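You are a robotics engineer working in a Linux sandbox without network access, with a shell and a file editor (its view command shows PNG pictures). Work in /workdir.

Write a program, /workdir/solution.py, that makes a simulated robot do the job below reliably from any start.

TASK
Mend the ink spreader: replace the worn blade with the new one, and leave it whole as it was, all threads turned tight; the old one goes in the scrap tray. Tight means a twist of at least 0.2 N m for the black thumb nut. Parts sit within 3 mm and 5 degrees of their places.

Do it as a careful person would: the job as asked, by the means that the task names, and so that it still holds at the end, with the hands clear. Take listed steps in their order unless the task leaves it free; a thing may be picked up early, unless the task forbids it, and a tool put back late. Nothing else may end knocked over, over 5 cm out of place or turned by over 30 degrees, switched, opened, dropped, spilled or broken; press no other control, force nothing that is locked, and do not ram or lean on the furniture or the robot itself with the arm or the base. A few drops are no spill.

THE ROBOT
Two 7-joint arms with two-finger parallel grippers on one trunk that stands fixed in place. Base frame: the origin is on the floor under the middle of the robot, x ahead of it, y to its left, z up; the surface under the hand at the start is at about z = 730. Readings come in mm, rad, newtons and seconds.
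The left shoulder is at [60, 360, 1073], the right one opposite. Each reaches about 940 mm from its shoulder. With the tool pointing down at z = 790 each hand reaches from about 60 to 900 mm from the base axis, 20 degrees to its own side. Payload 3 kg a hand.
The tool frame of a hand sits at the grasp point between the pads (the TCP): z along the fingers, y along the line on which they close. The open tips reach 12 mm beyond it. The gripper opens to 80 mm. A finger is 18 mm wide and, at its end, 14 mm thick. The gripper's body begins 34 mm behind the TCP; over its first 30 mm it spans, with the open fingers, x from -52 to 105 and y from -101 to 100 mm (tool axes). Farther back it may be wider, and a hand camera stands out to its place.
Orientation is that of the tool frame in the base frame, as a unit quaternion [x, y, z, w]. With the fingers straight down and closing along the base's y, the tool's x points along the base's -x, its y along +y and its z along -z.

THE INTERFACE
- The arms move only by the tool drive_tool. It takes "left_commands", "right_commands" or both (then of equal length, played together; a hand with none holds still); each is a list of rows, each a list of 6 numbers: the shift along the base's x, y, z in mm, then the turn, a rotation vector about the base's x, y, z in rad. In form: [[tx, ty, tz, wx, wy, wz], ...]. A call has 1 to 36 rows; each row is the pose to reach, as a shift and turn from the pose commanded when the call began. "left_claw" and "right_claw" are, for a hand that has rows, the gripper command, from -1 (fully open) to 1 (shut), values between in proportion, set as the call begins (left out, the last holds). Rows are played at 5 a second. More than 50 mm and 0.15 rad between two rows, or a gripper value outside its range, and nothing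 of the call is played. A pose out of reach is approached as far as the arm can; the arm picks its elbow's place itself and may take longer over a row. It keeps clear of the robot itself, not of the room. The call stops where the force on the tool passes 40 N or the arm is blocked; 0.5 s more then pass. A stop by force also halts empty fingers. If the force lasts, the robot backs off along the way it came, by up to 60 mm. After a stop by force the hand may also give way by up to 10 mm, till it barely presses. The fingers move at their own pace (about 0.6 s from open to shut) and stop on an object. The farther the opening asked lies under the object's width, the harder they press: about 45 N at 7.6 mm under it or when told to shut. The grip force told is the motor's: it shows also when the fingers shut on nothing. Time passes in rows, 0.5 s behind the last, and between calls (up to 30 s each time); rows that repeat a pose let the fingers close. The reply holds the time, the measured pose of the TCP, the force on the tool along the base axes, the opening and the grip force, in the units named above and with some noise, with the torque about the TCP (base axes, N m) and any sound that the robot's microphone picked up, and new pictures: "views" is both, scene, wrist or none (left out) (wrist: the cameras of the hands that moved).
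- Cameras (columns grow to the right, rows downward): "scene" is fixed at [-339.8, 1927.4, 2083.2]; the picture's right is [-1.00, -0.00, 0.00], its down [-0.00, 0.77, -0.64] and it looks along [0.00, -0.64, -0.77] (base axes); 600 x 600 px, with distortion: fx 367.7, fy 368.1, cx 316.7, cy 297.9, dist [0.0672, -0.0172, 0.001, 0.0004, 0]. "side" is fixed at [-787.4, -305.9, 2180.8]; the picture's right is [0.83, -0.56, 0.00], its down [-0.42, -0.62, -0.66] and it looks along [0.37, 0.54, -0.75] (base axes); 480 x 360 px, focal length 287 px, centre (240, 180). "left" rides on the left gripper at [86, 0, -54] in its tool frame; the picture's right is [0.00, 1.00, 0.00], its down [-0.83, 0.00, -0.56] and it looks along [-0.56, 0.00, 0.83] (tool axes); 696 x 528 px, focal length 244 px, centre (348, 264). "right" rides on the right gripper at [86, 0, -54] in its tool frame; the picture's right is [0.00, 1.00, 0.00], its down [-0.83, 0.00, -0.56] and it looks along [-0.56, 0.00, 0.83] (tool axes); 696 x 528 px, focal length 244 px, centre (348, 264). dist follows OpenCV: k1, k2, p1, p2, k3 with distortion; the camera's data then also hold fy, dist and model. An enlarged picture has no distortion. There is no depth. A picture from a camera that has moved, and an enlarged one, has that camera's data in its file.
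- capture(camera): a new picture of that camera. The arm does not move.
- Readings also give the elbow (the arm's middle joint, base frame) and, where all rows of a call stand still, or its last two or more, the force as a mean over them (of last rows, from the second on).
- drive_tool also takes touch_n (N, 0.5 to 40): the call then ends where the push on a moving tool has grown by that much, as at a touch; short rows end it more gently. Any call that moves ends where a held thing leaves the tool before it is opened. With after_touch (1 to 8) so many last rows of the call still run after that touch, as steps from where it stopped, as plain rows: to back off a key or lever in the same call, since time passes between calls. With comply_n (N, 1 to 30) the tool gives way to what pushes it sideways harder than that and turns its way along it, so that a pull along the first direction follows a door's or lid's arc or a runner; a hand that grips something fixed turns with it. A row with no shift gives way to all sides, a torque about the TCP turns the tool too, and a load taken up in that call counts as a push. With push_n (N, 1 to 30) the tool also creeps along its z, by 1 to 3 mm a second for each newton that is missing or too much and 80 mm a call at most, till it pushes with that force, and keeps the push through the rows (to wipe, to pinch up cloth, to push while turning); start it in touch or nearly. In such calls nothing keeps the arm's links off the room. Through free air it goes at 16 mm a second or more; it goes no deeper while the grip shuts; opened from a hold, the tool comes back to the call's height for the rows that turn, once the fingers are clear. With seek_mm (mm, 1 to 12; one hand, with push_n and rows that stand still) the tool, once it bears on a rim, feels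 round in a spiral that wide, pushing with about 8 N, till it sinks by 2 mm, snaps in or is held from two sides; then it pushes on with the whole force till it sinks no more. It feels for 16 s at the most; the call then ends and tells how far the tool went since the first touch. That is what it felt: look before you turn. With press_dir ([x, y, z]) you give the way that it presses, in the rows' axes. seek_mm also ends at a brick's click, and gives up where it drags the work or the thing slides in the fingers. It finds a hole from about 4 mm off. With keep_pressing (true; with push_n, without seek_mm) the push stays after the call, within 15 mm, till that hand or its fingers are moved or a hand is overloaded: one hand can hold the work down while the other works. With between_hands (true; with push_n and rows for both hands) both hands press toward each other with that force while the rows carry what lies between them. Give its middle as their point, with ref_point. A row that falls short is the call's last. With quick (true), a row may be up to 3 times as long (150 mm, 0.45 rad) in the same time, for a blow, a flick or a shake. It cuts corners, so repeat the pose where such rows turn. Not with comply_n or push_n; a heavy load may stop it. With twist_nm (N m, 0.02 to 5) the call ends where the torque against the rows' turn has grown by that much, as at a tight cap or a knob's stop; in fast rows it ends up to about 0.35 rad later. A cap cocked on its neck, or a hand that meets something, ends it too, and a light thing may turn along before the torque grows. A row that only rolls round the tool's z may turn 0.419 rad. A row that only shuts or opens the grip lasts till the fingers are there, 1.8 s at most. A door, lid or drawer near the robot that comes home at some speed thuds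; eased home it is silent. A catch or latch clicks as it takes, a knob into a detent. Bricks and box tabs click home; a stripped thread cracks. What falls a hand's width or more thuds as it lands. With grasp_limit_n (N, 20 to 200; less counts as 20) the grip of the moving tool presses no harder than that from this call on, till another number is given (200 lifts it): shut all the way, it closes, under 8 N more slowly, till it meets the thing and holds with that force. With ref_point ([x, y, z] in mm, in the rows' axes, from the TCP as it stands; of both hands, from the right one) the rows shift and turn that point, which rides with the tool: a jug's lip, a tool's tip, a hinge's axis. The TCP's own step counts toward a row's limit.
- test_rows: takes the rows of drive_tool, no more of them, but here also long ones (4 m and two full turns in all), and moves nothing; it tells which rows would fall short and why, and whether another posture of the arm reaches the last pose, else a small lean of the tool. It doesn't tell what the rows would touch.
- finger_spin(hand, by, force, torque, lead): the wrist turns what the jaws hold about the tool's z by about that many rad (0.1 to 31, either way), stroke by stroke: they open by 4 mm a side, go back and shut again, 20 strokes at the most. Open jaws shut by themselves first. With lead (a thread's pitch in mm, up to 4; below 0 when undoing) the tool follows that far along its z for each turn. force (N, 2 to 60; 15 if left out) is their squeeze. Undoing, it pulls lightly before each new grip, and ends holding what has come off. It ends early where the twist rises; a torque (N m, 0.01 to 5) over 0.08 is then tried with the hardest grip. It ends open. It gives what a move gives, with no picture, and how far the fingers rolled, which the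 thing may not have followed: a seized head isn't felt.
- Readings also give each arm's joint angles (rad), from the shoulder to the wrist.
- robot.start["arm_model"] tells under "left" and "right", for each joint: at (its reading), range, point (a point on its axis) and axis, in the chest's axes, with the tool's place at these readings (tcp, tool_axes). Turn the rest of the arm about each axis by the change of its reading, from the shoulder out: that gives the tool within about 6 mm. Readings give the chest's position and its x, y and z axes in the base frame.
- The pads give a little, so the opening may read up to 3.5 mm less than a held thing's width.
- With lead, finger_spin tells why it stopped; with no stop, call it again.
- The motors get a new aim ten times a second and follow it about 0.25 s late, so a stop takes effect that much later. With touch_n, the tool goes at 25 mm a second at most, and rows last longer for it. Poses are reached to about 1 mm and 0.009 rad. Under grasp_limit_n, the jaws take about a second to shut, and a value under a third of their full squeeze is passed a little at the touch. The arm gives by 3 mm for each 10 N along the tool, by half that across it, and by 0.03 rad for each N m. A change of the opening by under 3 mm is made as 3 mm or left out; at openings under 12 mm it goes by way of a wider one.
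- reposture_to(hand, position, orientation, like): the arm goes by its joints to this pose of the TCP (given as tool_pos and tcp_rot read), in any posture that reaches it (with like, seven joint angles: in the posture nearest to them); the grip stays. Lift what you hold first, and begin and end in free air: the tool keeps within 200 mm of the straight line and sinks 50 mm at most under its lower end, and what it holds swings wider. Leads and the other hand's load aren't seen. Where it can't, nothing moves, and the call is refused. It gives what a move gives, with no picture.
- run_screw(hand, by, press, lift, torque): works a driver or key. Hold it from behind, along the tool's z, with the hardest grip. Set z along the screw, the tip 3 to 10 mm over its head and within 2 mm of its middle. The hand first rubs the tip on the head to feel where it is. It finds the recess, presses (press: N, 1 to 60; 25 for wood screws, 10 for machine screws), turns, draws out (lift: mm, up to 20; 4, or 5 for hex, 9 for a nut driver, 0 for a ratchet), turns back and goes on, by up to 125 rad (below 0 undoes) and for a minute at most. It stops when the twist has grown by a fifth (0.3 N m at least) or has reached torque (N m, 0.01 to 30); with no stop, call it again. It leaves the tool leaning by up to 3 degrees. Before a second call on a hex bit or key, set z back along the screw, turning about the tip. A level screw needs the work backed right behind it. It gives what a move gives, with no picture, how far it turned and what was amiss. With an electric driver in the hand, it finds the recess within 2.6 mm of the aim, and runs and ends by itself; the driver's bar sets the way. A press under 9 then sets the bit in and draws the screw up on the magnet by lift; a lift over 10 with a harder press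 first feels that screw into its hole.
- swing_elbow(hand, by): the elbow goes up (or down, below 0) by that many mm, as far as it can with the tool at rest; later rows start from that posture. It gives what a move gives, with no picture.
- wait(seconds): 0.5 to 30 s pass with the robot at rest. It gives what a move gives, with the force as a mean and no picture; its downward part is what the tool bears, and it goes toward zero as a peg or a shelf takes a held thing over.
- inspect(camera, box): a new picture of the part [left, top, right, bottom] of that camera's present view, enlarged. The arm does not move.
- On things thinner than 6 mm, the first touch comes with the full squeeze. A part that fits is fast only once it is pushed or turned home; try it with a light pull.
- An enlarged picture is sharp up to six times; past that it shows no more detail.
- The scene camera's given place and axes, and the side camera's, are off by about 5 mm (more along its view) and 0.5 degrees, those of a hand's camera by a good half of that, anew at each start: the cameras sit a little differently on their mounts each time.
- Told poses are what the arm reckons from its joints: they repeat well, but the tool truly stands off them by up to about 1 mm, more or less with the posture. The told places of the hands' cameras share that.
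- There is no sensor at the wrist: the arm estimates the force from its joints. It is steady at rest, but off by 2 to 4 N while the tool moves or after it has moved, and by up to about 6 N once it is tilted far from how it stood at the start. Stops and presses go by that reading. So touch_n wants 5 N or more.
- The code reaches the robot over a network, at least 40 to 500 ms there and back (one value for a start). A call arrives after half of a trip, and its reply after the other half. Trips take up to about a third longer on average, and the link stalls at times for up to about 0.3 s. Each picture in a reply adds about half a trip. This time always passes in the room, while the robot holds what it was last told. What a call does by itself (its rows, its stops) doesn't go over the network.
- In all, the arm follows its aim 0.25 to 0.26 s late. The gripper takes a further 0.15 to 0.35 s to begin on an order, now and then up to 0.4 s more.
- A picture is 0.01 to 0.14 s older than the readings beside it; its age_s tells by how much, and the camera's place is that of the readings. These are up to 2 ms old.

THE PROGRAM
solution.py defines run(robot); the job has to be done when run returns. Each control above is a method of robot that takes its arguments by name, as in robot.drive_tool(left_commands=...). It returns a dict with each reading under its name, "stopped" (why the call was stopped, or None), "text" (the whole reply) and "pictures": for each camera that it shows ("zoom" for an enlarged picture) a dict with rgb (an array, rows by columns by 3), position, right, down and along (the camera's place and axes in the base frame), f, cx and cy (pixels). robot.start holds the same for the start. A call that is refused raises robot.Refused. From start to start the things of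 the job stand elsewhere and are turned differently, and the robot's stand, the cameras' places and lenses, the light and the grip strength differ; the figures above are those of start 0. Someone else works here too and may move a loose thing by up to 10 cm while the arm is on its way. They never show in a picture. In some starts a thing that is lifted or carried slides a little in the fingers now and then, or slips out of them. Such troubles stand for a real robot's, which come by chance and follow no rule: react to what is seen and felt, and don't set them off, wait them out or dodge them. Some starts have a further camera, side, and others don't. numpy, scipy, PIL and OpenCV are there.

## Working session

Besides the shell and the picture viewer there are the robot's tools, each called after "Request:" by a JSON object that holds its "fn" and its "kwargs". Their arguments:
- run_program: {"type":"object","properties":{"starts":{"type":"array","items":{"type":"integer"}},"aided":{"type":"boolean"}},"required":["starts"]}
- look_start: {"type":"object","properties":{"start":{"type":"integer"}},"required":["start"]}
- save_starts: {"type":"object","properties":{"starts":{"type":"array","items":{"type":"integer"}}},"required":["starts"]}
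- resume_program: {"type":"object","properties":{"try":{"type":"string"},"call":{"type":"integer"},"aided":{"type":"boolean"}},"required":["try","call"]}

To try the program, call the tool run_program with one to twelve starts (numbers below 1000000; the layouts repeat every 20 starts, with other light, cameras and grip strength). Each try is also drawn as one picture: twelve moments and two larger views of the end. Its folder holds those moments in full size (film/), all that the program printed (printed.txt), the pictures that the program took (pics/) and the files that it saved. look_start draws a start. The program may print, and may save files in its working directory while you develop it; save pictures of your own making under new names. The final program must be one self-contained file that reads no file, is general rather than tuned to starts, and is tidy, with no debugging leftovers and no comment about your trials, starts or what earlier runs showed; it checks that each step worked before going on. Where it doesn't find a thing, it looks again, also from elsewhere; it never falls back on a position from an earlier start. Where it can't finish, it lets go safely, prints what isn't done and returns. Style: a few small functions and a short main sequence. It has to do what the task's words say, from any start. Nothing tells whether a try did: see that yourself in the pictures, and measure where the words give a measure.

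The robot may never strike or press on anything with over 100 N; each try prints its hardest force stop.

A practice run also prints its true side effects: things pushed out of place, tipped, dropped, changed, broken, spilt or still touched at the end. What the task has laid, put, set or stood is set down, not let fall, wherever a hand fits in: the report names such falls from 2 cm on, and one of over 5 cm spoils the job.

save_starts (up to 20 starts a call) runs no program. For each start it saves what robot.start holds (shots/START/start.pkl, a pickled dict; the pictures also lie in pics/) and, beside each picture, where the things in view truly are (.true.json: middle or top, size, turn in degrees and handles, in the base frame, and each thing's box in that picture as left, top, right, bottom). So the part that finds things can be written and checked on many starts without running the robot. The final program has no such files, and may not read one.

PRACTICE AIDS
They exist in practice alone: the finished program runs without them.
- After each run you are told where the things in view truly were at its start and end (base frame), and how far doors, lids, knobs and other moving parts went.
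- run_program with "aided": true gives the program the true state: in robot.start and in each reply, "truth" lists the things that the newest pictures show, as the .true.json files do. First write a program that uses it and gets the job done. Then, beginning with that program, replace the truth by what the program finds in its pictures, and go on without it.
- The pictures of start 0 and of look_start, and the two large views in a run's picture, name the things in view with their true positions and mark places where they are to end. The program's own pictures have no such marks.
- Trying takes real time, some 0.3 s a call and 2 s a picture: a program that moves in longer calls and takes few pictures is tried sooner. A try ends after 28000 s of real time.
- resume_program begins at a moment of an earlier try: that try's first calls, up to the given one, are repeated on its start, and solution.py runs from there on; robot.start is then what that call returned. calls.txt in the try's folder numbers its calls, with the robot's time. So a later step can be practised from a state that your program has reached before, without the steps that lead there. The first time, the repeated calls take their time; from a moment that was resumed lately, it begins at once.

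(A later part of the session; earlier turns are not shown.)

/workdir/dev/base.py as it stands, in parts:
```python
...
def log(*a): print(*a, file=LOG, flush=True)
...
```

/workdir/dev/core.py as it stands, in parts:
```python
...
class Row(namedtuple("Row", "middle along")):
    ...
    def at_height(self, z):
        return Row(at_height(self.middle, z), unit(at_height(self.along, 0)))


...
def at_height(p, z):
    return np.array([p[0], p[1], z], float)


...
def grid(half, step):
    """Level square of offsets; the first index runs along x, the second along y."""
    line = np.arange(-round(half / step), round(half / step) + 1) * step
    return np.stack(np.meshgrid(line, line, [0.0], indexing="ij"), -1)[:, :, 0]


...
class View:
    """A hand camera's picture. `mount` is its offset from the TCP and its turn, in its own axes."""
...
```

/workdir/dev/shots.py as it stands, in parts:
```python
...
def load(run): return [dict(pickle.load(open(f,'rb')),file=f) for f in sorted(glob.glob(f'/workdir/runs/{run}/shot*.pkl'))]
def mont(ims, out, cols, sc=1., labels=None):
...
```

```bash
cd /workdir; cat dev/shots.py dev/mont.py dev/t1.py; cat solution.py; ls runs
```

```text
import pickle, glob, cv2, numpy as np, sys
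def load(run): return [dict(pickle.load(open(f,'rb')),file=f) for f in sorted(glob.glob(f'/workdir/runs/{run}/shot*.pkl'))]
def mont(ims, out, cols, sc=1., labels=None):
    o=[]
    for i,a in enumerate(ims):
        a=cv2.resize(np.ascontiguousarray(a),None,fx=sc,fy=sc,interpolation=cv2.INTER_AREA if sc<1 else cv2.INTER_CUBIC) if sc!=1 else np.array(a)
        if a.ndim==2: a=np.dstack([a]*3)
        if labels: cv2.putText(a,str(labels[i]),(3,12),0,0.42,(255,255,0),1)
        o.append(a)
    H=max(a.shape[0] for a in o)+2; W=max(a.shape[1] for a in o)+2
    o=[np.pad(a,((0,H-a.shape[0]),(0,W-a.shape[1]),(0,0))) for a in o]
    while len(o)%cols: o.append(np.zeros_like(o[0]))
    cv2.imwrite(out,np.vstack([np.hstack(o[i:i+cols]) for i in range(0,len(o),cols)])[...,::-1])
import sys, cv2, numpy as np
# usage: mont.py out cols scale files...
out, cols, sc = sys.argv[1], int(sys.argv[2]), float(sys.argv[3])
ims=[]
for f in sys.argv[4:]:
    a=cv2.imread(f); 
    k=sc*696/a.shape[1]; k=min(k, sc*528/a.shape[0])
    a=cv2.resize(a,None,fx=k,fy=k,interpolation=cv2.INTER_AREA if k<1 else cv2.INTER_CUBIC)
    c=np.zeros((int(528*sc)+2,int(696*sc)+2,3),np.uint8); c[:a.shape[0],:a.shape[1]]=a
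    p=f.split('/'); cv2.putText(c,(p[-3] if len(p)>2 else '')+' '+p[-1][:-4],(4,14),0,0.45,(0,255,255),1); ims.append(c)
while len(ims)%cols: ims.append(np.zeros_like(ims[0]))
cv2.imwrite(out,np.vstack([np.hstack(ims[i:i+cols]) for i in range(0,len(ims),cols)]))
import sys; sys.path.insert(0,'dev')
from shots import *; from vis0 import *
np.set_printoptions(suppress=True, precision=2, linewidth=200)
FIX={}
for r in (2,4,7,9,11,13,16,17):
    S=load(f'006_start{r}')
    nuts=np.array(sorted([t['centre'] for t in S[0]['truth']+S[1]['truth'] if t['name']=='black thumb nut'],key=lambda p:p[1])); c=np.array([nuts[0,0],(nuts[:,1].min()+nuts[:,1].max())/2,787.8])
    for side in ('left','right'):
        M=np.array([Rot.from_quat(s['quat']).inv().apply(s['position']-s['tool']) for s in S if s['side']==side])
        V=[View(s) for s in S if s['tag']=='cal' and s['side']==side]
        obs=[];scs=[]
        for v in V:
            o=[]
            for k in (-1,0,1):
                p=c+[0,65*k,0]
                d,sc=match(v,np.concatenate([circle(p,4.7),circle(p,3.1)]),9); o.append(v.project(p+d)); scs.append(sc)
            obs.append(o)
        obs=np.array(obs)
        def res(x):
            P=c+[x[6],x[7],0]+np.outer([-65,0,65],[np.sin(x[8]),np.cos(x[8]),0])
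            return np.r_[np.concatenate([(v.mount(x[:6]).project(P)-o).ravel() for v,o in zip(V,obs)])/0.3, x[:3]/3, x[3:6]/0.005]
        s=least_squares(res,np.zeros(9),x_scale=[1,1,1,.01,.01,.01,1,1,.01]); x=s.x; FIX[r,side]=x[:6]
        e=s.fun[:-6]*0.3
        print(r,side,'mount',M.mean(0),M.std(0),'fix',x[:3],np.degrees(x[3:6]),'sq',x[6:8],round(np.degrees(x[8]),2),'rms %.2f max %.2f'%(e.std(),abs(e).max()),'sc %.2f'%min(scs))
pickle.dump(FIX,open('dev/fix.pkl','wb'))
import numpy as np, cv2, pickle
from scipy.spatial.transform import Rotation as Rot

DOWN = Rot.from_quat([0, 1, 0, 0])
LOG = open('log.txt', 'w')
def log(*a): print(*a, file=LOG, flush=True)
def down(yaw=0., pitch=0.):
    return Rot.from_euler('z', yaw, degrees=True) * Rot.from_euler('y', -pitch, degrees=True) * DOWN
SHOTS = []
class Arm:
    def __init__(s, robot, side):
        s.robot, s.side = robot, side
        s.sg = 1 if side == 'left' else -1
        s.take(robot.start)
    def take(s, r):
        s.r = r
        s.pos = np.array(r[s.side + '_tool_pos'], float)
        s.rot = Rot.from_quat(r[s.side + '_tcp_rot'])
        s.width = r[s.side + '_grip_width']
        s.force = np.array(r[s.side + '_contact_force'], float)
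        s.torque = np.array(r[s.side + '_wrist_torque'], float)
        s.q = np.array(r[s.side + '_joint angles'], float)
        m = (s.rot * DOWN.inv()).as_matrix(); y = np.degrees(np.arctan2(m[1, 0], m[0, 0]))
        mid = -70 * s.sg
        s.yaw = (y - mid + 180) % 360 - 180 + mid
        return r
    def rows(s, rows, claw=None, **kw):
        a = {s.side + '_commands': [list(map(float, r)) for r in rows]}
        if claw is not None: a[s.side + '_claw'] = float(claw)
        return s.take(s.robot.drive_tool(**a, **kw))
    def go(s, pos=None, yaw=None, step=35., turn=0.14, hold=1, gain=1., **kw):
        d = np.zeros(3) if pos is None else gain * (np.asarray(pos, float) - s.pos)
        if yaw is None: dy, tilt = 0., np.zeros(3)
        else: dy, tilt = gain * np.radians(yaw - s.yaw), gain * (down(s.yaw) * s.rot.inv()).as_rotvec()
        n = max(1, int(np.ceil(max(np.linalg.norm(d) / step, abs(dy) / turn))))
        rows = [np.r_[d * k, (Rot.from_rotvec([0, 0, dy * k]) * Rot.from_rotvec(tilt * k)).as_rotvec()] for k in np.arange(1, n + 1) / n]
        return s.rows(rows + [rows[-1]] * hold, **kw)
    def settle(s, pos, yaw, tol=0.3):
        for i in range(6):
            if np.linalg.norm((pos - s.pos)[:2]) < tol and abs(yaw - s.yaw) < 0.25: break
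            s.go(pos, yaw, gain=0.5)
        log('  settle', i, (s.pos - pos).round(2), round(s.yaw - yaw, 2))
    def grip(s, width, n=1, **kw):
        return s.rows([np.zeros(6)] * n, claw=np.clip(1 - width / 40., -1, 1), **kw)
    def show(s, tag=''):
        log(tag, s.side, 't', s.r['t'], s.pos.round(1), 'yaw %.1f' % s.yaw, 'tilt', np.degrees((s.rot * down(s.yaw).inv()).as_rotvec()[:2]).round(2), 'w', s.width, 'F', s.force, 'T', s.torque, (s.r['stopped'] or '')[:70], [l for l in s.r['text'].split('\n') if not l.startswith(('left', 'right', 'chest', 't:', 'stopped'))])
    def snap(s, tag, box=None):
        r = s.robot.capture(camera=s.side) if box is None else s.robot.inspect(camera=s.side, box=box)
        p = dict(r['pictures'][s.side if box is None else 'zoom'])
        p.update(tag=tag, side=s.side, tool=s.pos.copy(), quat=s.rot.as_quat(), width=s.width, truth=r.get('truth'))
        SHOTS.append(p); pickle.dump(p, open('shot%03d.pkl' % len(SHOTS), 'wb'))
        return p
def truth(r, name):
    return [t for t in r['truth'] if t['name'] == name]

def reach(arm, p): return np.hypot(p[0] - 60, p[1] - 360 * arm.sg)
def run(robot):
    L = Arm(robot, 'left'); R = Arm(robot, 'right')
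    home = lambda a: (a.go([a.pos[0], a.pos[1], max(a.pos[2], 880)]), a.go([470, 330 * a.sg, 1000], 0))
    nuts = sorted([np.array(t['centre']) for t in truth(robot.start, 'black thumb nut')], key=lambda p: p[1])
    S = nuts[1]; nb = truth(robot.start, 'new blade')[0]; tray = truth(robot.start, 'scrap tray')[0]
    home(R); home(L); R.snap('home'); L.snap('home')
    for a in (R, L):
        sh = np.array([60, 360 * a.sg]); d = S[:2] - sh; c = sh + d * min(1, 735 / np.linalg.norm(d))
        a.go([c[0] - 60, c[1], 930], 0); a.snap('over')
        for yaw, z in ((0, 835), (60 * a.sg, 850), (-90 * a.sg, 835), (-170 * a.sg, 850)):
            a.go([*c, z], yaw, hold=2); a.show('cal'); a.snap('cal')
        a.go([*c, 860], 0)
        home(a)
    a = L if S[1] > 0 else R
    inway = np.hypot(nb['centre'][0] - S[0] + 130, nb['centre'][1] - S[1]) < 170
    assert not inway
    for k, n in enumerate(nuts):
        a.go([n[0], n[1], 835], 0, claw=1 - 42 / 40); a.snap('nut_hover')
        a.go([n[0], n[1], 789], 0, step=15); a.settle(np.array([n[0], n[1], 789]), 0); a.snap('nut_at')
        for i in range(3):
            a.take(robot.finger_spin(hand=a.side, by=-31, force=15, torque=1.0, lead=-1.0)); a.show('spin')
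            if a.r['stopped'] and 'come off' in a.r['stopped']: break
        a.go(a.pos + [0, 0, 20]); a.snap('nut_held')
        spot = np.array([S[0] - 100, S[1] + 60 * (k - 1)])
        a.go([*spot, 815], 0); a.go([*spot, 755], 0)
        a.go([*spot, 735], 0, step=2, touch_n=6); a.show('nut down'); a.snap('nut_down')
        a.grip(42); a.go([*spot, 790]); a.snap('nut_table'); a.go([*spot, 835])
    yaw = -90 * a.sg
    a.go([S[0], S[1], 830], 0); a.snap('studs_bar0')
    a.go([S[0], S[1], 810], yaw); a.snap('studs_bar90'); a.snap('studs_bar90z', [232, 100, 464, 276])
    a.go([S[0], S[1], 778], yaw, step=10); a.settle(np.array([S[0], S[1], 778]), yaw); a.snap('bar_at')
    a.grip(0, grasp_limit_n=30); a.show('bar grip')
    for i in range(4):
        a.go(a.pos + [0, 0, 6], step=2, touch_n=8); a.show('bar lift')
    a.snap('bar_held')
    spot = np.array([S[0] - 170, S[1]])
    a.go([*spot, 800], yaw); a.go([*spot, 752], yaw); a.snap('bar_held2')
    a.go([*spot, 735], yaw, step=2, touch_n=6); a.show('bar down')
    a.grip(42); a.snap('bar_down'); a.go([*spot, 790]); a.snap('bar_table90'); a.go([*spot, 830], 0); a.snap('bar_table0')
    if a is R: home(R)
    a = L; yaw = -90; B = S + [-13, 0, 0]
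    a.go([B[0], B[1], 830], 0, claw=1 - 64 / 40); a.snap('studs_old0')
    a.go([B[0], B[1], 810], yaw); a.snap('studs_old90')
    a.go([B[0], B[1], 769], yaw, step=10); a.settle(np.array([B[0], B[1], 769]), yaw); a.snap('old_at')
    a.grip(0, grasp_limit_n=30); a.show('old grip')
    for i in range(5):
        a.go(a.pos + [0, 0, 7], step=2, touch_n=8); a.show('old lift')
    a.snap('old_held')
    a.go(a.pos + [-45, 0, 0]); a.snap('studs_wood_side'); a.snap('studs_wood_sidez', [330, 60, 696, 338])
    T = np.array(tray['centre']); ty = tray['yaw'] + 90
    a.go([T[0], T[1], 805], ty); a.snap('tray_over')
    a.go([T[0], T[1], 775], ty); a.go([T[0], T[1], 740], ty, step=2, touch_n=6); a.show('tray down'); a.snap('tray_down')
    a.grip(56); a.show('open'); a.go([T[0], T[1], 830]); a.snap('tray_done')
    a.go([B[0], B[1], 830], 0); a.snap('studs_wood0'); a.snap('studs_wood0z', [174, 132, 522, 396])
    a.go([B[0], B[1], 810], yaw); a.snap('studs_wood90')
    home(L)
    a = R; N = np.array(nb['centre']); ny = (nb['yaw'] + 180 + 110) % 360 - 110
    a.go([N[0], N[1], 860], 0, claw=-1); a.snap('new0'); a.go([N[0], N[1], 800], ny); a.snap('new_hover')
    a.go([N[0], N[1], 760], ny); a.go([N[0], N[1], 745], ny, step=2, touch_n=6); a.show('new at'); a.snap('new_at')
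    a.grip(0, grasp_limit_n=30); a.show('new grip'); a.go([N[0], N[1], 805]); a.snap('new_held')
    a.go([B[0] - 45, B[1], 805], 90); a.snap('new_side'); a.show('end')
002_start0
003_start0
004_start0
005_start0
005_start3
005_start7
006_start11
006_start13
006_start16
006_start17
006_start2
006_start4
006_start7
006_start9
```

View /workdir/start0/pics/000_right.png

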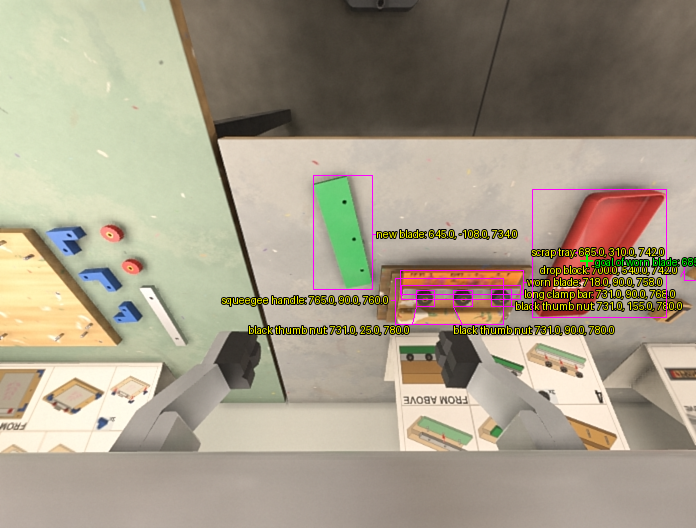

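```bash
cd /workdir; cat dev/t5.py; cat runs/006_start2/log.txt | cut -c1-260 | head -70; python3 -c "
import sys; sys.path.insert(0,'dev')
from shots import *
S=load('006_start7'); print([(i,s['tag'],s['side'][0]) for i,s in enumerate(S)])
for t in S[0]['truth']: print(t)
"
```

```text
import sys,json,glob,os; sys.path.insert(0,'/workdir/dev'); os.chdir('/tmp')
from shots import *; from core import *
import time
# survey on the start pictures
for i in range(20):
    s=pickle.load(open(f'/workdir/shots/{i}/start.pkl','rb')); T={}
    for f in glob.glob(f'/workdir/shots/{i}/pics/*.true.json'):
        for t in json.load(open(f))['things']: T[t['name']]=t
    o=[]
    for h in ('left','right'):
        p=s['pictures'][h]; ax=np.array([p[k] for k in('right','down','along')]); tcp=np.array(s[h+'_tool_pos'])
        v=View(p,tcp,np.r_[ax@(p['position']-tcp),0,0,0])
        P=np.array([650,0,788.])+grid(330,1); t0=time.time()
        row,sc=find_row(nut_map(v.plan(P)),P)
        o.append('row %s %.2f'%('-' if row is None else '%.0f'%apart(row.middle,T['long clamp bar']['centre']),sc))
        for n,size,z,c in (('new blade',(200,50),738,'green'),('scrap tray',(245,95),750,'red')):
            r,sc=find_oblong(v,np.array([650,0,z]),480,size,c)
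            o.append('%s %.0f %.0f %.2f'%(c[0],apart(r.middle,T[n]['centre']),(angle_of(r.along)-T[n]['yaw']-(90 if c=='red' else 0)+90)%180-90,sc))
    print(i,*[x.ljust(16) for x in o],round(time.time()-t0,1))
cal right t 11.3 [680.8 -60.2 834.8] yaw -0.5 tilt [0.   0.23] w 80.1 F [ 0.8  1.8 -1.3] T [-0.21 -0.01  0.09]  []
cal right t 14.3 [681.2 -60.1 850.6] yaw -59.7 tilt [-0.1   0.06] w 80.1 F [-1.3  0.1 -0.3] T [-0.02 -0.18 -0.03]  []
cal right t 19.4 [681.2 -60.1 834.9] yaw 89.8 tilt [-0.08 -0.08] w 80.1 F [-0.7  0.9  0.2] T [ 0.   -0.08 -0.03]  []
cal right t 22.7 [680.5 -59.8 849.6] yaw 169.9 tilt [-0.33  0.14] w 80.1 F [-0.6  0.4 -1.2] T [-0.05 -0.11  0.04]  []
cal left t 37.8 [669.  -52.3 835.3] yaw 0.0 tilt [0. 0.] w 80.1 F [-0.7 -0.3  0.4] T [-0.02 -0.15  0.02]  []
cal left t 40.7 [669.  -51.4 849.4] yaw 59.7 tilt [-0.26 -0.01] w 80.1 F [ 0.  -0.4  0.9] T [-0.04 -0.13 -0.13]  []
cal left t 45.8 [668.8 -51.6 835.5] yaw -89.8 tilt [-0.16 -0.  ] w 80.1 F [-1.9  1.2 -1. ] T [-0.15 -0.25  0.13]  []
cal left t 49.1 [668.6 -51.7 849.6] yaw -169.7 tilt [ 0.02 -0.23] w 80.1 F [-0.9 -1.6 -1.9] T [ 0.2  -0.29  0.09]  []
  settle 5 [ 0.  -0.4  0.1] 0.0
spin right t 137.8 [ 679.6 -124.   794.5] yaw 240.4 tilt [ 0.05 -0.77] w 42.0 F [ 1.5  2.  -1.4] T [-0.28  0.07  0.11]  ['fingers rolled: -16.755', 'strokes: 6']
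spin right t 213.2 [ 679.5 -123.4  799.6] yaw 240.7 tilt [ 0.31 -0.08] w 41.8 F [ 0.   1.6 -0.7] T [-0.22 -0.09  0.  ]  ['fingers rolled: -15.708', 'strokes: 6']
spin right t 231.0 [ 679.5 -123.   805.5] yaw 240.7 tilt [ 0.12 -0.2 ] w 26.6 F [-0.4  0.2 -1.2] T [-0.09 -0.08 -0.05] it has come off its thread and is still held ['fingers rolled: -3.142', 'strokes: 2']
nut down right t 242.0 [ 581.1 -120.5  751.8] yaw -0.3 tilt [-0.   -0.23] w 26.4 F [-0.1  0.9  0. ] T [-0.1  -0.02  0.1 ] stopped in row 3 (right hand): the force on the tool changed by as muc []
  settle 5 [0.  0.1 0. ] -0.11
spin right t 323.3 [679.5 -59.3 793.7] yaw 240.3 tilt [ 0.58 -0.32] w 41.8 F [-0.5  1.8  0.4] T [-0.11 -0.18  0.1 ]  ['fingers rolled: -16.755', 'strokes: 6']
spin right t 399.0 [679.7 -59.2 798.9] yaw 240.5 tilt [0.3  0.17] w 41.8 F [1.9 0.  0.5] T [0.08 0.18 0.01]  ['fingers rolled: -15.708', 'strokes: 6']
spin right t 417.3 [678.8 -59.2 804.8] yaw 240.6 tilt [0.26 0.02] w 26.8 F [ 0.4  0.2 -0.6] T [-0.04  0.01  0.14] it has come off its thread and is still held ['fingers rolled: -3.142', 'strokes: 2']
nut down right t 428.3 [581.2 -59.9 750.4] yaw -0.2 tilt [-0.34  0.12] w 26.6 F [-0.1  1.1  0.7] T [-0.19 -0.08 -0.03] stopped in row 5 (right hand): the force on the tool changed by as muc []
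  settle 5 [-0.2 -0.1  0.1] 0.11
spin right t 509.0 [679.    6.3 793. ] yaw 240.3 tilt [ 0.03 -0.51] w 41.8 F [-0.1  1.1 -1.1] T [-0.11  0.02 -0.04]  ['fingers rolled: -16.755', 'strokes: 6']
spin right t 585.3 [679.4   6.7 798.5] yaw 240.7 tilt [0.18 0.37] w 41.8 F [-3.  -0.6  0.4] T [ 0.15 -0.34  0.07]  ['fingers rolled: -15.708', 'strokes: 6']
spin right t 603.5 [679.7   7.2 803.7] yaw 240.9 tilt [0.18 0.37] w 26.8 F [ 0.6  0.4 -2.4] T [ 0.04  0.05 -0.04] it has come off its thread and is still held ['fingers rolled: -3.142', 'strokes: 2']
nut down right t 615.0 [581.7   0.8 750.6] yaw 0.1 tilt [-0.11 -0.23] w 26.0 F [-0.2  0.7 -0.5] T [ 0.03 -0.02  0.06] stopped in row 6 (right hand): the force on the tool changed by as muc []
  settle 5 [ 0.4 -0.4  0.4] 0.08
bar grip right t 635.5 [681.3 -60.3 778.4] yaw 90.1 tilt [-0.08 -0.08] w 22.0 F [-0.3  1.2  0.6] T [-0.32  0.08 -0.03]  []
bar lift right t 637.0 [681.  -60.2 783.9] yaw 90.1 tilt [ 0.   -0.16] w 22.0 F [-1.3  2.1 -3. ] T [-0.21 -0.09 -0.06]  []
bar lift right t 638.4 [681.  -60.2 790.3] yaw 90.1 tilt [ 0.   -0.16] w 22.0 F [-1.5 -0.2 -2.6] T [ 0.   -0.19 -0.1 ]  []
bar lift right t 639.9 [681.1 -60.3 795.7] yaw 90.1 tilt [-0.08 -0.08] w 22.0 F [-0.3 -0.1 -2.8] T [-0.02 -0.03 -0.05]  []
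bar lift right t 641.4 [681.  -60.4 802.5] yaw 90.1 tilt [-0.08 -0.08] w 22.0 F [-0.8  1.8 -2.4] T [-0.23 -0.18  0.03]  []
bar down right t 646.9 [511.5 -59.6 745.5] yaw 89.8 tilt [ 0.16 -0.  ] w 22.0 F [ 0.4  2.1 -0.3] T [-0.29 -0.03  0.1 ] stopped in row 6 (right hand): the force on the tool changed by as muc []
  settle 0 [ 0.1 -0.1  0.2] 0.0
old grip left t 668.8 [668.3 -59.8 769.4] yaw -89.8 tilt [-0.32  0.16] w 49.7 F [-0.6 -1.7 -0.6] T [ 0.21 -0.29 -0.15]  []
old lift left t 670.4 [668.2 -59.5 776.9] yaw -89.8 tilt [-0.32  0.16] w 49.7 F [-1.1 -0.5 -2.4] T [ 0.17 -0.37 -0.17]  []
old lift left t 672.1 [668.1 -59.3 783.2] yaw -89.8 tilt [-0.32  0.16] w 49.7 F [-2.7 -0.5 -2.1] T [ 0.08 -0.44 -0.26]  []
old lift left t 673.8 [667.9 -59.8 790.1] yaw -89.8 tilt [-0.32  0.16] w 49.7 F [-0.9 -0.2 -1.5] T [ 0.02 -0.52 -0.12]  []
old lift left t 675.5 [668.2 -60.1 797.2] yaw -89.8 tilt [-0.32  0.16] w 49.7 F [-1.1 -0.1 -2.6] T [ 0.01 -0.41 -0.31]  []
old lift left t 677.1 [668. -60. 804.] yaw -89.8 tilt [-0.32  0.16] w 49.7 F [-0.4 -1.3 -0.5] T [ 0.2  -0.22 -0.25]  []
tray down left t 687.8 [822.3 224.  749.5] yaw 8.4 tilt [-0.09 -0.35] w 49.7 F [-0.8  0.4  0.6] T [-0.08 -0.43 -0.05] stopped in row 16 (left hand): the force on the tool changed by as muc []
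open left t 689.3 [822.3 223.9 749.4] yaw 7.9 tilt [ 0.02 -0.34] w 55.7 F [-1.7  1.  -1. ] T [-0.15 -0.37 -0.06]  []
new at right t 710.2 [ 593.7 -323.7  744.4] yaw -0.2 tilt [ 0.11 -0.23] w 79.9 F [-0.7  1.6  0.7] T [-0.18 -0.06 -0.01]  []
new grip right t 712.9 [ 594.3 -323.8  745.3] yaw 0.2 tilt [-0.11  0.11] w 50.2 F [-0.4  1.6 -1.6] T [-0.16 -0.09 -0.03]  []
end right t 717.8 [622.9 -60.1 805.1] yaw 89.6 tilt [0.   0.16] w 50.2 F [ 0.1  1.2 -1.4] T [ 0.03 -0.03  0.11]  []
[(0, 'home', 'r'), (1, 'home', 'l'), (2, 'over', 'r'), (3, 'cal', 'r'), (4, 'cal', 'r'), (5, 'cal', 'r'), (6, 'cal', 'r'), (7, 'over', 'l'), (8, 'cal', 'l'), (9, 'cal', 'l'), (10, 'cal', 'l'), (11, 'cal', 'l'), (12, 'nut_hover', 'l'), (13, 'nut_at', 'l'), (14, 'nut_held', 'l'), (15, 'nut_down', 'l'), (16, 'nut_table', 'l'), (17, 'nut_hover', 'l'), (18, 'nut_at', 'l'), (19, 'nut_held', 'l'), (20, 'nut_down', 'l'), (21, 'nut_table', 'l'), (22, 'nut_hover', 'l'), (23, 'nut_at', 'l'), (24, 'nut_held', 'l'), (25, 'nut_down', 'l'), (26, 'nut_table', 'l'), (27, 'studs_bar0', 'l'), (28, 'studs_bar90', 'l'), (29, 'studs_bar90z', 'l'), (30, 'bar_at', 'l'), (31, 'bar_held', 'l'), (32, 'bar_held2', 'l'), (33, 'bar_down', 'l'), (34, 'bar_table90', 'l'), (35, 'bar_table0', 'l'), (36, 'studs_old0', 'l'), (37, 'studs_old90', 'l'), (38, 'old_at', 'l'), (39, 'old_held', 'l'), (40, 'studs_wood_side', 'l'), (41, 'studs_wood_sidez', 'l'), (42, 'tray_over', 'l'), (43, 'tray_down', 'l'), (44, 'tray_done', 'l'), (45, 'studs_wood0', 'l'), (46, 'studs_wood0z', 'l'), (47, 'studs_wood90', 'l'), (48, 'new0', 'r'), (49, 'new_hover', 'r'), (50, 'new_at', 'r'), (51, 'new_held', 'r'), (52, 'new_side', 'r')]
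{'name': 'new blade', 'centre': [585.0, -196.0, 734.0], 'size': [200.0, 50.0, 9.0], 'yaw': -6.0, 'tilt': 0, 'foot_top_z': [730.0, 739.0]}
{'name': 'long clamp bar', 'centre': [681.0, 40.0, 768.0], 'size': [200.0, 22.0, 10.0], 'yaw': -90.0, 'tilt': 0, 'foot_top_z': [763.0, 773.0]}
{'name': 'black thumb nut', 'centre': [681.0, 105.0, 780.0], 'size': [28.0, 28.0, 15.0], 'yaw': -90.0, 'tilt': 0, 'foot_top_z': [773.0, 788.0]}
{'name': 'black thumb nut', 'centre': [681.0, 40.0, 780.0], 'size': [28.0, 28.0, 15.0], 'yaw': -90.0, 'tilt': 0, 'foot_top_z': [773.0, 788.0]}
{'name': 'black thumb nut', 'centre': [681.0, -25.0, 780.0], 'size': [28.0, 28.0, 15.0], 'yaw': -90.0, 'tilt': 0, 'foot_top_z': [773.0, 788.0]}
{'name': 'worn blade', 'centre': [668.0, 40.0, 758.0], 'size': [200.0, 50.0, 9.0], 'yaw': -90.0, 'tilt': 0, 'foot_top_z': [754.0, 763.0]}
{'name': 'blade scrap', 'top': [742.0, 346.0, 734.0], 'size': [89.0, 239.0], 'yaw': -75.0}
{'name': 'red lock', 'centre': [545.0, 540.0, 740.0], 'size': [24.0, 50.0, 21.0], 'yaw': -75.0, 'tilt': 0, 'foot_top_z': [730.0, 750.0]}
{'name': 'red thumb nut', 'centre': [580.0, -535.0, 737.0], 'size': [28.0, 28.0, 15.0], 'yaw': -90.0, 'tilt': 0, 'foot_top_z': [730.0, 745.0]}
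{'name': 'drop block', 'centre': [650.0, 490.0, 742.0], 'size': [27.0, 50.0, 23.0], 'yaw': -100.0, 'tilt': 0, 'foot_top_z': [730.0, 753.0]}
{'name': 'red thumb nut', 'centre': [645.0, -535.0, 737.0], 'size': [28.0, 28.0, 15.0], 'yaw': -90.0, 'tilt': 0, 'foot_top_z': [730.0, 745.0]}
{'name': 'scrap tray', 'centre': [742.0, 346.0, 742.0], 'size': [95.0, 245.0, 25.0], 'yaw': -75.0, 'tilt': 0, 'foot_top_z': [730.0, 755.0]}
{'name': 'corner guide', 'centre': [595.0, -610.0, 738.0], 'size': [44.0, 44.0, 16.0], 'yaw': 4.0, 'tilt': 0, 'foot_top_z': [730.0, 746.0]}
{'name': 'letter r block', 'centre': [545.0, 650.0, 742.0], 'size': [37.0, 50.0, 23.0], 'yaw': -165.0, 'tilt': 0, 'foot_top_z': [730.0, 753.0]}
{'name': 'letter t block', 'centre': [755.0, 495.0, 742.0], 'size': [31.0, 50.0, 23.0], 'yaw': 80.0, 'tilt': 0, 'foot_top_z': [730.0, 753.0]}
{'name': 'corner guide', 'centre': [677.0, -610.0, 738.0], 'size': [44.0, 44.0, 16.0], 'yaw': -85.0, 'tilt': 0, 'foot_top_z': [730.0, 746.0]}
```

```bash
cd /workdir; python3 -c "
import sys; sys.path.insert(0,'dev')
from shots import *
S=load('006_start7')
idx=[12,13,14,16,28,31,34,39,40,45,50,52]
mont([S[i]['rgb'] for i in idx],'/tmp/m.png',3,0.75,[S[i]['tag'] for i in idx])
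"
```

```text
(no output)
```

View /tmp/m.png

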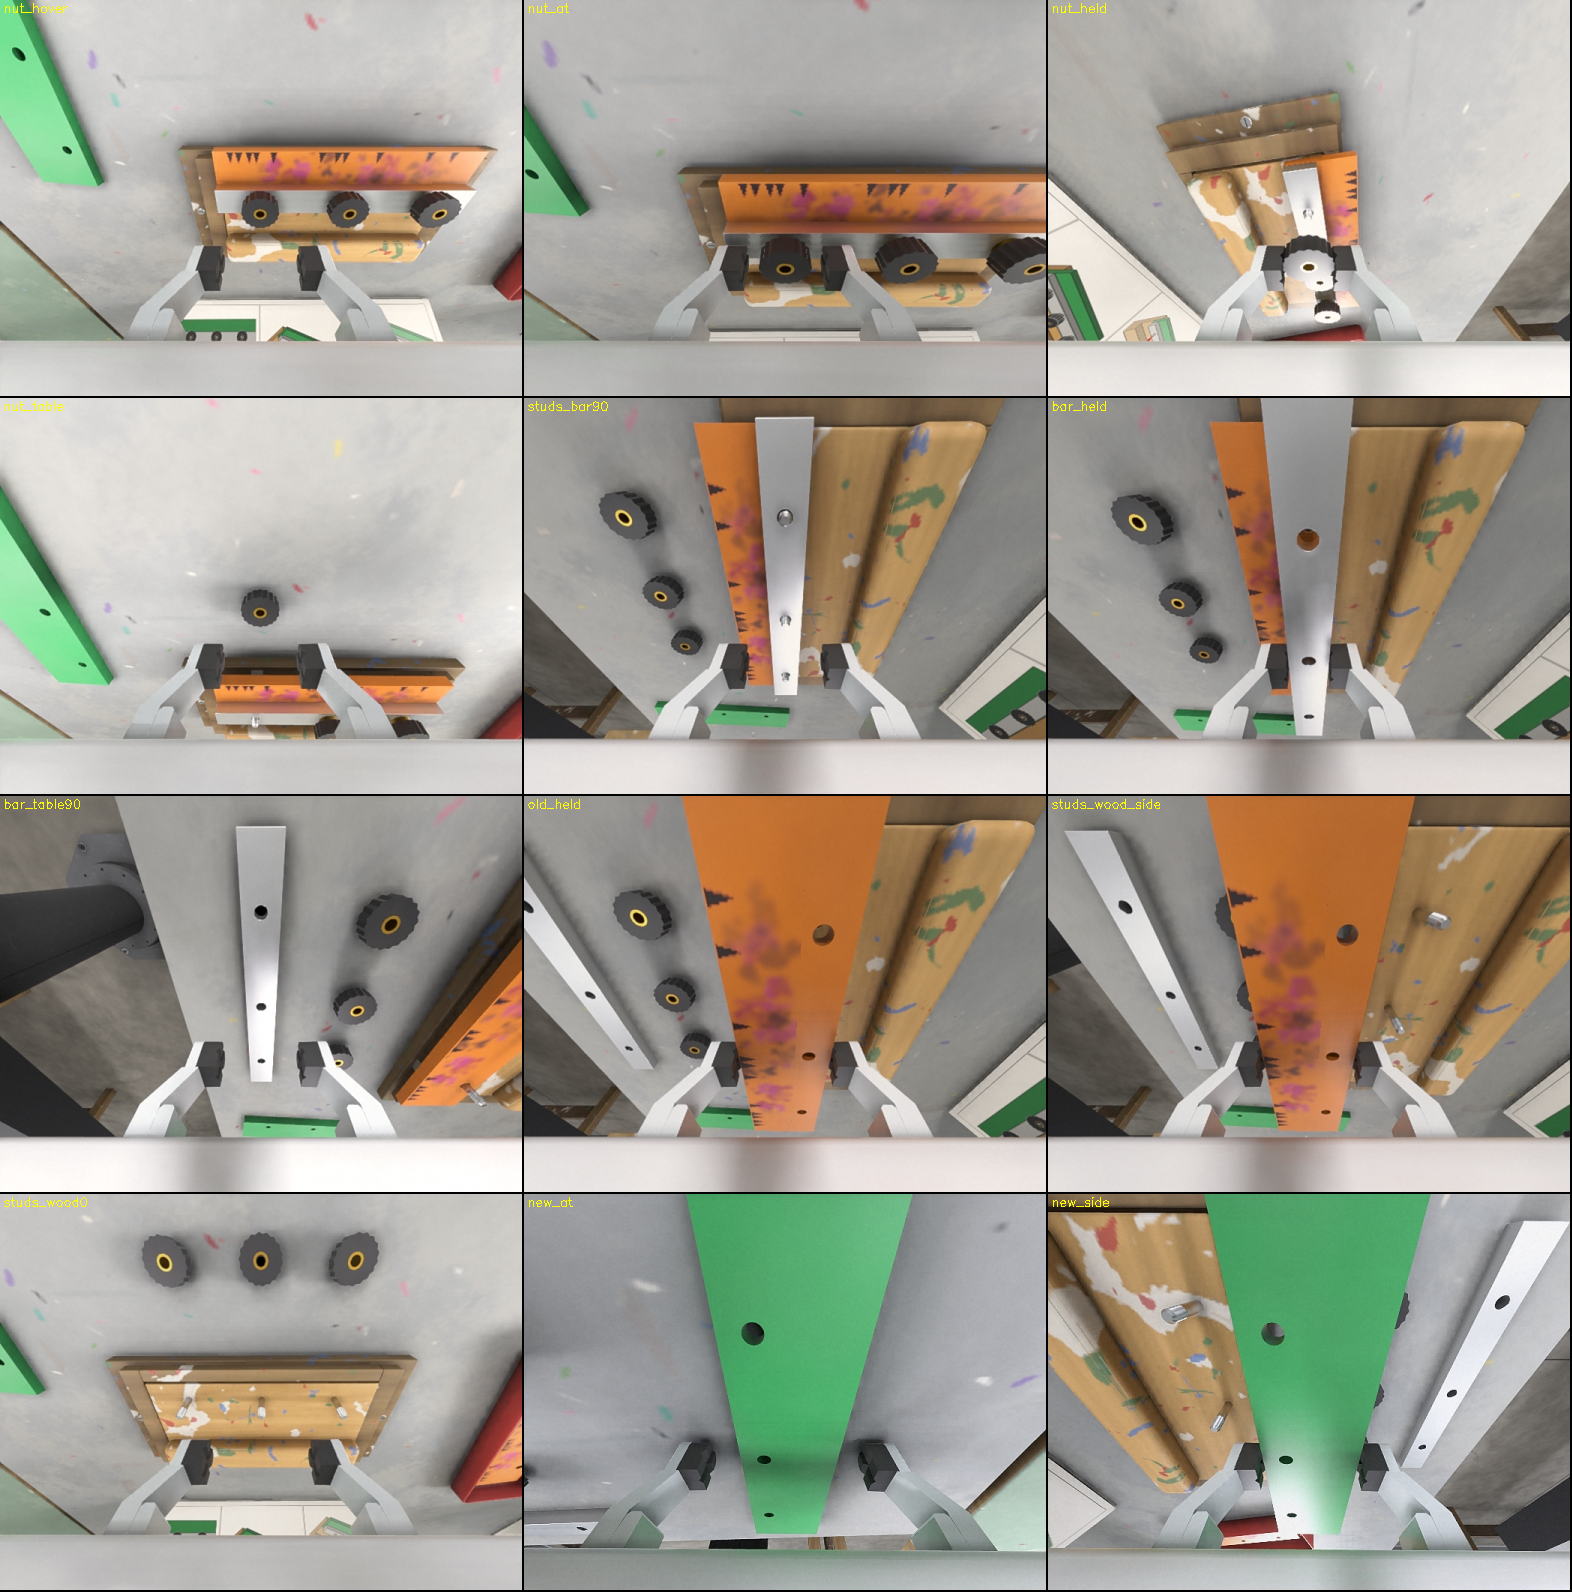

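```bash
cd /workdir; nproc; cat > dev/t6.py <<'EOF'
import sys,json,glob,os; sys.path.insert(0,'/workdir/dev'); os.chdir('/tmp')
from shots import *; from core import *
def bare(view, points, front):
    plan = cv2.medianBlur(np.uint8(np.clip(view.plan(points),0,255)), 9)
    step = cv2.morphologyEx(np.log(np.float32(plan) + 20), cv2.MORPH_GRADIENT, np.ones((3,3))).max(-1)
    smooth = (step < 0.07) & (plan.max(-1) > 0)
    labels = cv2.connectedComponents(np.uint8(smooth), connectivity=4)[1]
    return labels == np.bincount(labels[front & smooth]).argmax()
ims=[]
for i in range(20):
    s=pickle.load(open(f'/workdir/shots/{i}/start.pkl','rb')); T={}
    for f in glob.glob(f'/workdir/shots/{i}/pics/*.true.json'):
        for t in json.load(open(f))['things']: T[t['name']]=t
    S=np.array(T['long clamp bar']['centre']); N=T['new blade']; Y=T['scrap tray']
    d=lambda p:[int(np.hypot(p[0]-60,p[1]-360*g)) for g in (1,-1)]
    print(i,S[:2],d(S),'new',N['centre'][:2],N['yaw'],d(N['centre']),'tray',Y['centre'][:2],Y['yaw'],d(Y['centre']), np.round(s['left_tool_pos']),np.round(s['right_tool_pos']))
    P=at_height(S,730)+grid(440,2); free=False; plans=[]
    rel=P-S; front=(abs(rel[...,0]+110)<60)&(abs(rel[...,1])<250)
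    for h in ('left','right'):
        p=s['pictures'][h]; ax=np.array([p[k] for k in('right','down','along')]); tcp=np.array(s[h+'_tool_pos'])
        v=View(p,tcp,np.r_[ax@(p['position']-tcp),0,0,0])
        free=free|bare(v,P,front); plans.append(v.plan(P))
    im=np.clip(np.where(plans[1].max(-1,keepdims=True)>0,plans[1],plans[0]),0,255).astype(np.uint8)
    im[free]=im[free]*0.6+np.array([0,40,100])
    ims.append(im[60:380][::-1,::-1])
mont(ims,'/tmp/m.png',4,0.9,list(range(20)))
EOF
python3 dev/t6.py
```

```text
2
0 [731.  90.] [723, 807] new [645.0, -108.0] 14.0 [749, 636] tray [685.0, 310.0] -86.0 [626, 916] [ 489.  325. 1052.] [ 538. -105. 1034.]
1 [731. -60.] [791, 735] new [628.0, -243.0] -79.0 [828, 579] tray [698.0, 202.0] -74.0 [657, 850] [ 582.  228. 1039.] [ 550. -216.  991.]
2 [681. -60.] [749, 689] new [594.0, -324.0] 180.0 [867, 535] tray [822.0, 224.0] -82.0 [774, 960] [ 555.  142. 1073.] [ 434. -273. 1057.]
3 [581. -60.] [669, 601] new [449.0, -154.0] 105.0 [644, 440] tray [511.0, 208.0] -86.0 [475, 725] [ 643.  262. 1035.] [ 595. -362. 1005.]
4 [681.  90.] [677, 766] new [735.0, -151.0] -151.0 [846, 706] tray [633.0, 368.0] -98.0 [573, 926] [ 616.  313. 1058.] [ 602. -159. 1016.]
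5 [731.  90.] [723, 807] new [626.0, 176.0] 70.0 [595, 779] tray [733.0, 380.0] -101.0 [673, 1000] [ 475.  308. 1030.] [ 516. -160. 1044.]
6 [731.  40.] [743, 781] new [635.0, -201.0] -180.0 [803, 596] tray [667.0, 286.0] -83.0 [611, 886] [ 601.  332. 1027.] [ 512. -232. 1036.]
7 [681.  40.] [698, 738] new [585.0, -196.0] -6.0 [764, 550] tray [742.0, 346.0] -75.0 [682, 981] [448. 266. 994.] [ 548. -225. 1065.]
8 [ 631. -110.] [739, 623] new [605.0, -324.0] 164.0 [874, 546] tray [578.0, 159.0] -85.0 [555, 733] [ 479.   74. 1041.] [ 526. -361. 1038.]
9 [581. -60.] [669, 601] new [501.0, -271.0] -168.0 [769, 449] tray [628.0, 189.0] -97.0 [593, 789] [ 531.  227. 1066.] [ 590. -327. 1086.]
10 [581. -10.] [639, 627] new [467.0, 20.0] 86.0 [530, 556] tray [629.0, 277.0] -102.0 [575, 854] [ 487.  201. 1073.] [ 606. -190.  993.]
11 [681.  40.] [698, 738] new [653.0, -199.0] 116.0 [814, 614] tray [704.0, 320.0] -82.0 [645, 936] [ 535.  330. 1058.] [ 557. -183.  990.]
12 [581.  40.] [611, 656] new [442.0, -76.0] 93.0 [579, 476] tray [531.0, 244.0] -70.0 [485, 765] [ 506.  255. 1030.] [ 504. -168. 1015.]
13 [581. -60.] [669, 601] new [565.0, -302.0] 82.0 [832, 508] tray [570.0, 204.0] -98.0 [533, 760] [ 567.  150. 1078.] [ 459. -244.  994.]
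14 [731.  90.] [723, 807] new [604.0, -5.0] 107.0 [655, 649] tray [715.0, 334.0] -80.0 [655, 954] [ 431.  323. 1064.] [ 633. -145.  995.]
15 [731. -10.] [766, 756] new [670.0, -246.0] 1.0 [859, 620] tray [764.0, 280.0] -67.0 [708, 951] [ 536.  171. 1069.] [ 632. -300. 1018.]
16 [581.  40.] [611, 656] new [560.0, -214.0] -161.0 [761, 520] tray [535.0, 291.0] -111.0 [479, 805] [596. 275. 986.] [ 573. -224. 1090.]
17 [631. -60.] [708, 645] new [586.0, -224.0] 174.0 [785, 543] tray [565.0, 141.0] -89.0 [550, 711] [ 566.  144. 1026.] [ 579. -382. 1035.]
18 [731. -10.] [766, 756] new [814.0, -259.0] -98.0 [975, 760] tray [684.0, 240.0] -108.0 [635, 865] [ 544.  211. 1070.] [ 485. -214. 1023.]
19 [681.  40.] [698, 738] new [614.0, -130.0] 2.0 [739, 599] tray [698.0, 279.0] -65.0 [643, 902] [521. 243. 988.] [ 484. -221. 1008.]
```

View /tmp/m.png

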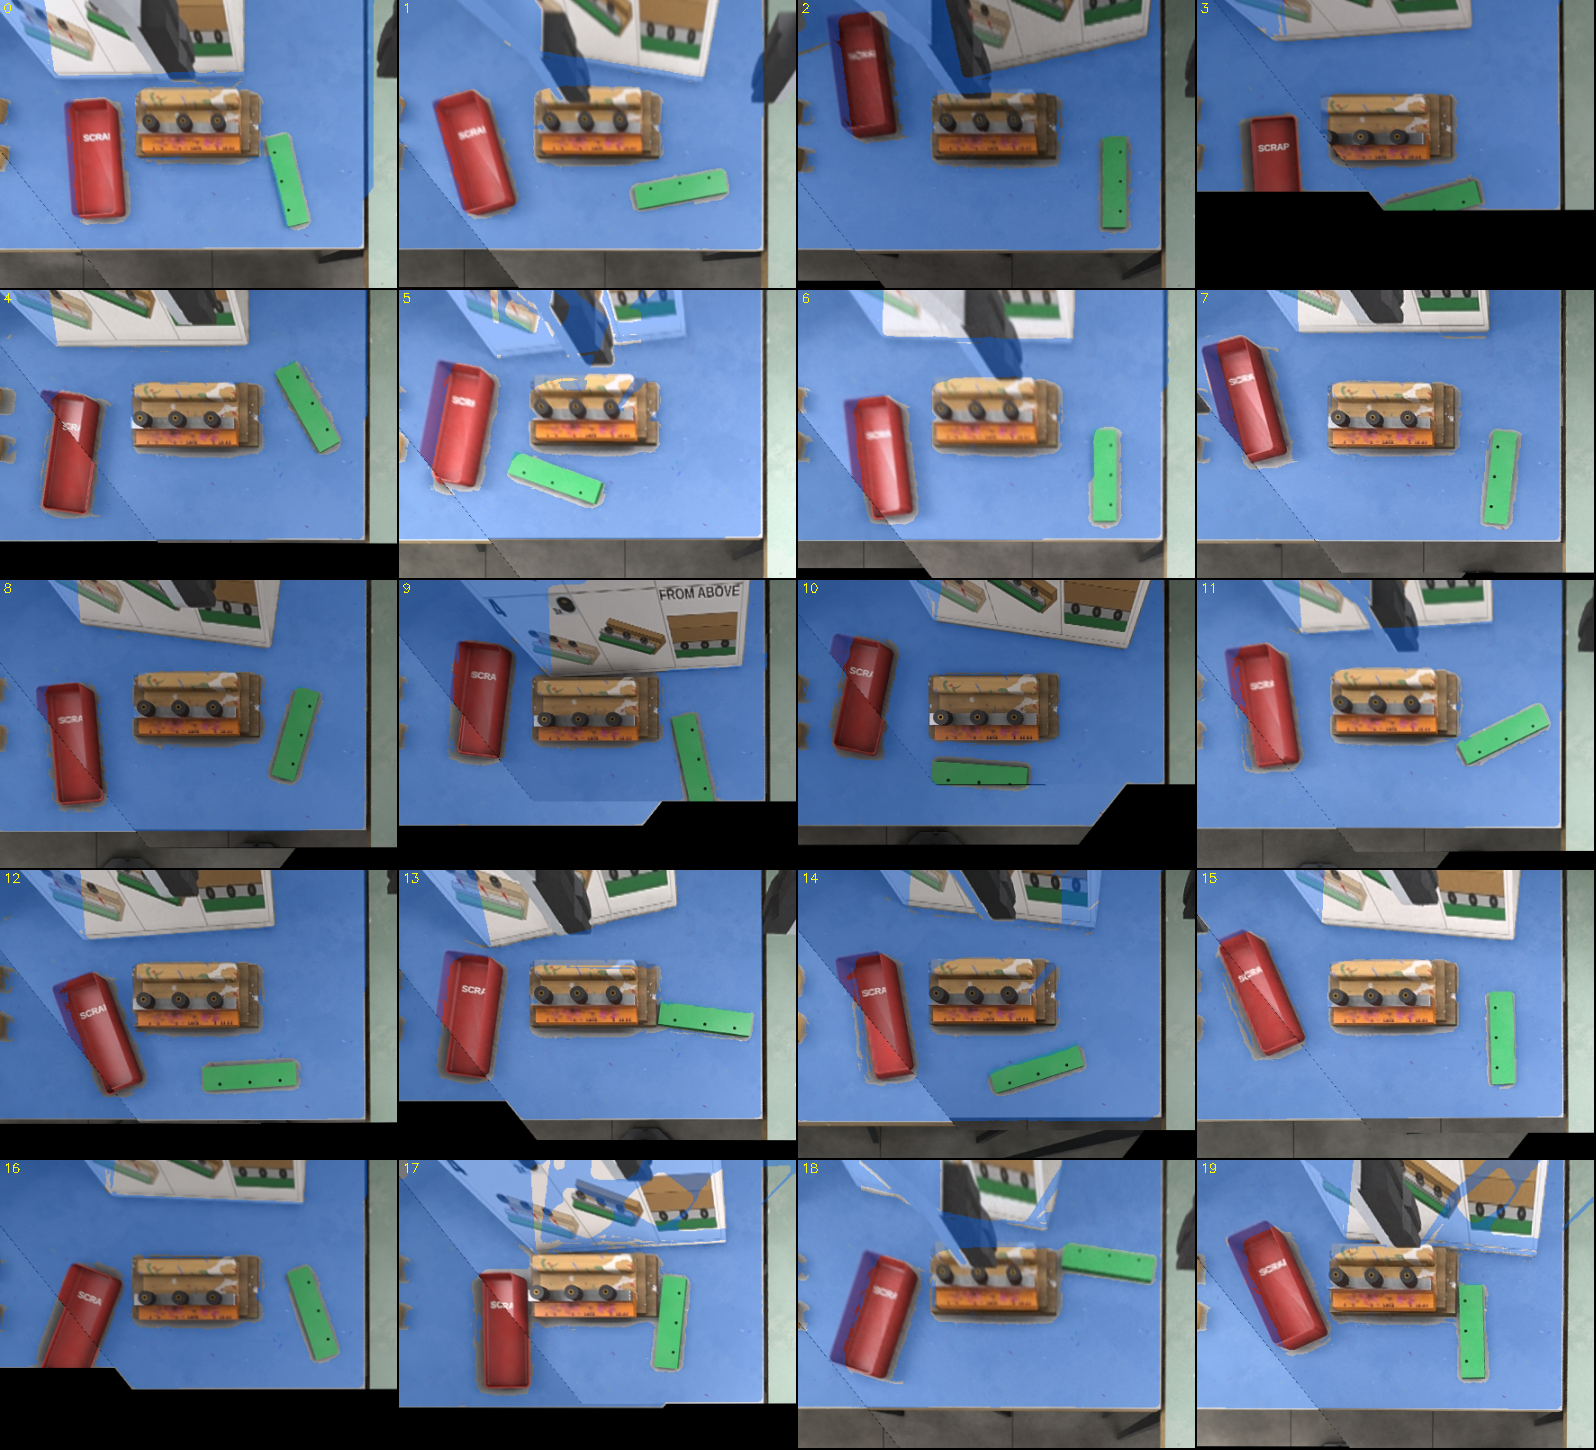

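```bash
cd /workdir; python3 - <<'EOF'
import pickle, numpy as np
s=pickle.load(open('shots/0/start.pkl','rb'))
for h in ('left','right'):
    m=s['arm_model'][h]
    print(h, type(m), m.keys() if isinstance(m,dict) else '')
    print(m if not isinstance(m,dict) else [(j['range']) for j in m['joints']] if 'joints' in m else m)
EOF
head -30 runs/006_start7/calls.txt | cut -c1-200; ls runs/006_start7 | grep -v shot; cat runs/006_start7/printed.txt | head
```

```text
left <class 'dict'> dict_keys(['at', 'range', 'point', 'axis', 'slides', 'tcp', 'tool_axes'])
{'at': [-0.01187, -0.33423, 0.08936, 2.47819, 0.037, 0.99484, 0.05777], 'range': [[-2.86234, 2.86234], [-1.72788, 1.72788], [-2.86234, 2.86234], [0.10472, 3.03687], [-2.86234, 2.86234], [-0.57596, 3.12414], [-3.64774, 2.07694]], 'point': [[60.0, 360.0, 0.0], [60.0, 360.0, 0.0], [-43.6, 358.8, 298.5], [34.1, 352.3, 325.5], [400.6, 329.8, 186.1], [400.6, 329.8, 186.1], [488.6, 325.0, 79.3]], 'axis': [[0.0, 0.0, -1.0], [-0.0118, 0.9999, 0.0], [0.328, 0.0039, -0.9447], [0.0725, 0.9969, 0.0292], [-0.8384, 0.045, 0.5432], [0.0525, 0.9986, -0.0018], [-0.0017, 0.0019, 1.0]], 'slides': [False, False, False, False, False, False, False], 'tcp': [488.8, 324.8, -20.7], 'tool_axes': [[-1.0, -0.0053, -0.0017], [-0.0053, 1.0, -0.0019], [0.0017, -0.0019, -1.0]]}
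right <class 'dict'> dict_keys(['at', 'range', 'point', 'axis', 'slides', 'tcp', 'tool_axes'])
{'at': [0.41556, 0.02182, 0.07365, 2.14222, -0.00209, 0.97843, 0.48922], 'range': [[-2.86234, 2.86234], [-1.72788, 1.72788], [-2.86234, 2.86234], [0.10472, 3.03687], [-2.86234, 2.86234], [-0.57596, 3.12414], [-3.64774, 2.07694]], 'point': [[60.0, -360.0, 0.0], [60.0, -360.0, 0.0], [66.3, -357.2, 315.9], [139.1, -318.5, 314.1], [460.8, -147.0, 167.9], [460.8, -147.0, 167.9], [538.4, -105.6, 60.9]], 'axis': [[0.0, 0.0, 1.0], [-0.4036, 0.9149, 0.0], [0.0199, 0.0088, 0.9998], [-0.4698, 0.8828, 0.0016], [0.7316, 0.3904, -0.5589], [-0.4708, 0.8822, -0.0002], [-0.0006, -0.0005, -1.0]], 'slides': [False, False, False, False, False, False, False], 'tcp': [538.3, -105.7, -39.1], 'tool_axes': [[-1.0, -0.001, 0.0006], [-0.001, 1.0, -0.0005], [-0.0006, -0.0005, -1.0]]}
1 1.0 s drive_tool
2 2.9 s drive_tool
3 4.0 s drive_tool
4 5.2 s drive_tool
5 5.4 s capture
6 5.7 s capture
7 9.2 s drive_tool
8 9.3 s capture
9 11.3 s drive_tool
10 11.4 s capture
11 14.2 s drive_tool
12 14.4 s capture
13 19.3 s drive_tool
14 19.5 s capture
15 22.8 s drive_tool
16 23.0 s capture
17 28.4 s drive_tool
18 29.4 s drive_tool
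19 33.0 s drive_tool
20 35.9 s drive_tool
21 36.1 s capture
22 38.1 s drive_tool
23 38.2 s capture
24 41.0 s drive_tool
25 41.2 s capture
26 46.1 s drive_tool
27 46.3 s capture
28 49.5 s drive_tool
29 49.7 s capture
30 55.0 s drive_tool
calls.txt
film
film.png
log.txt
pics
printed.txt
solution.py
```

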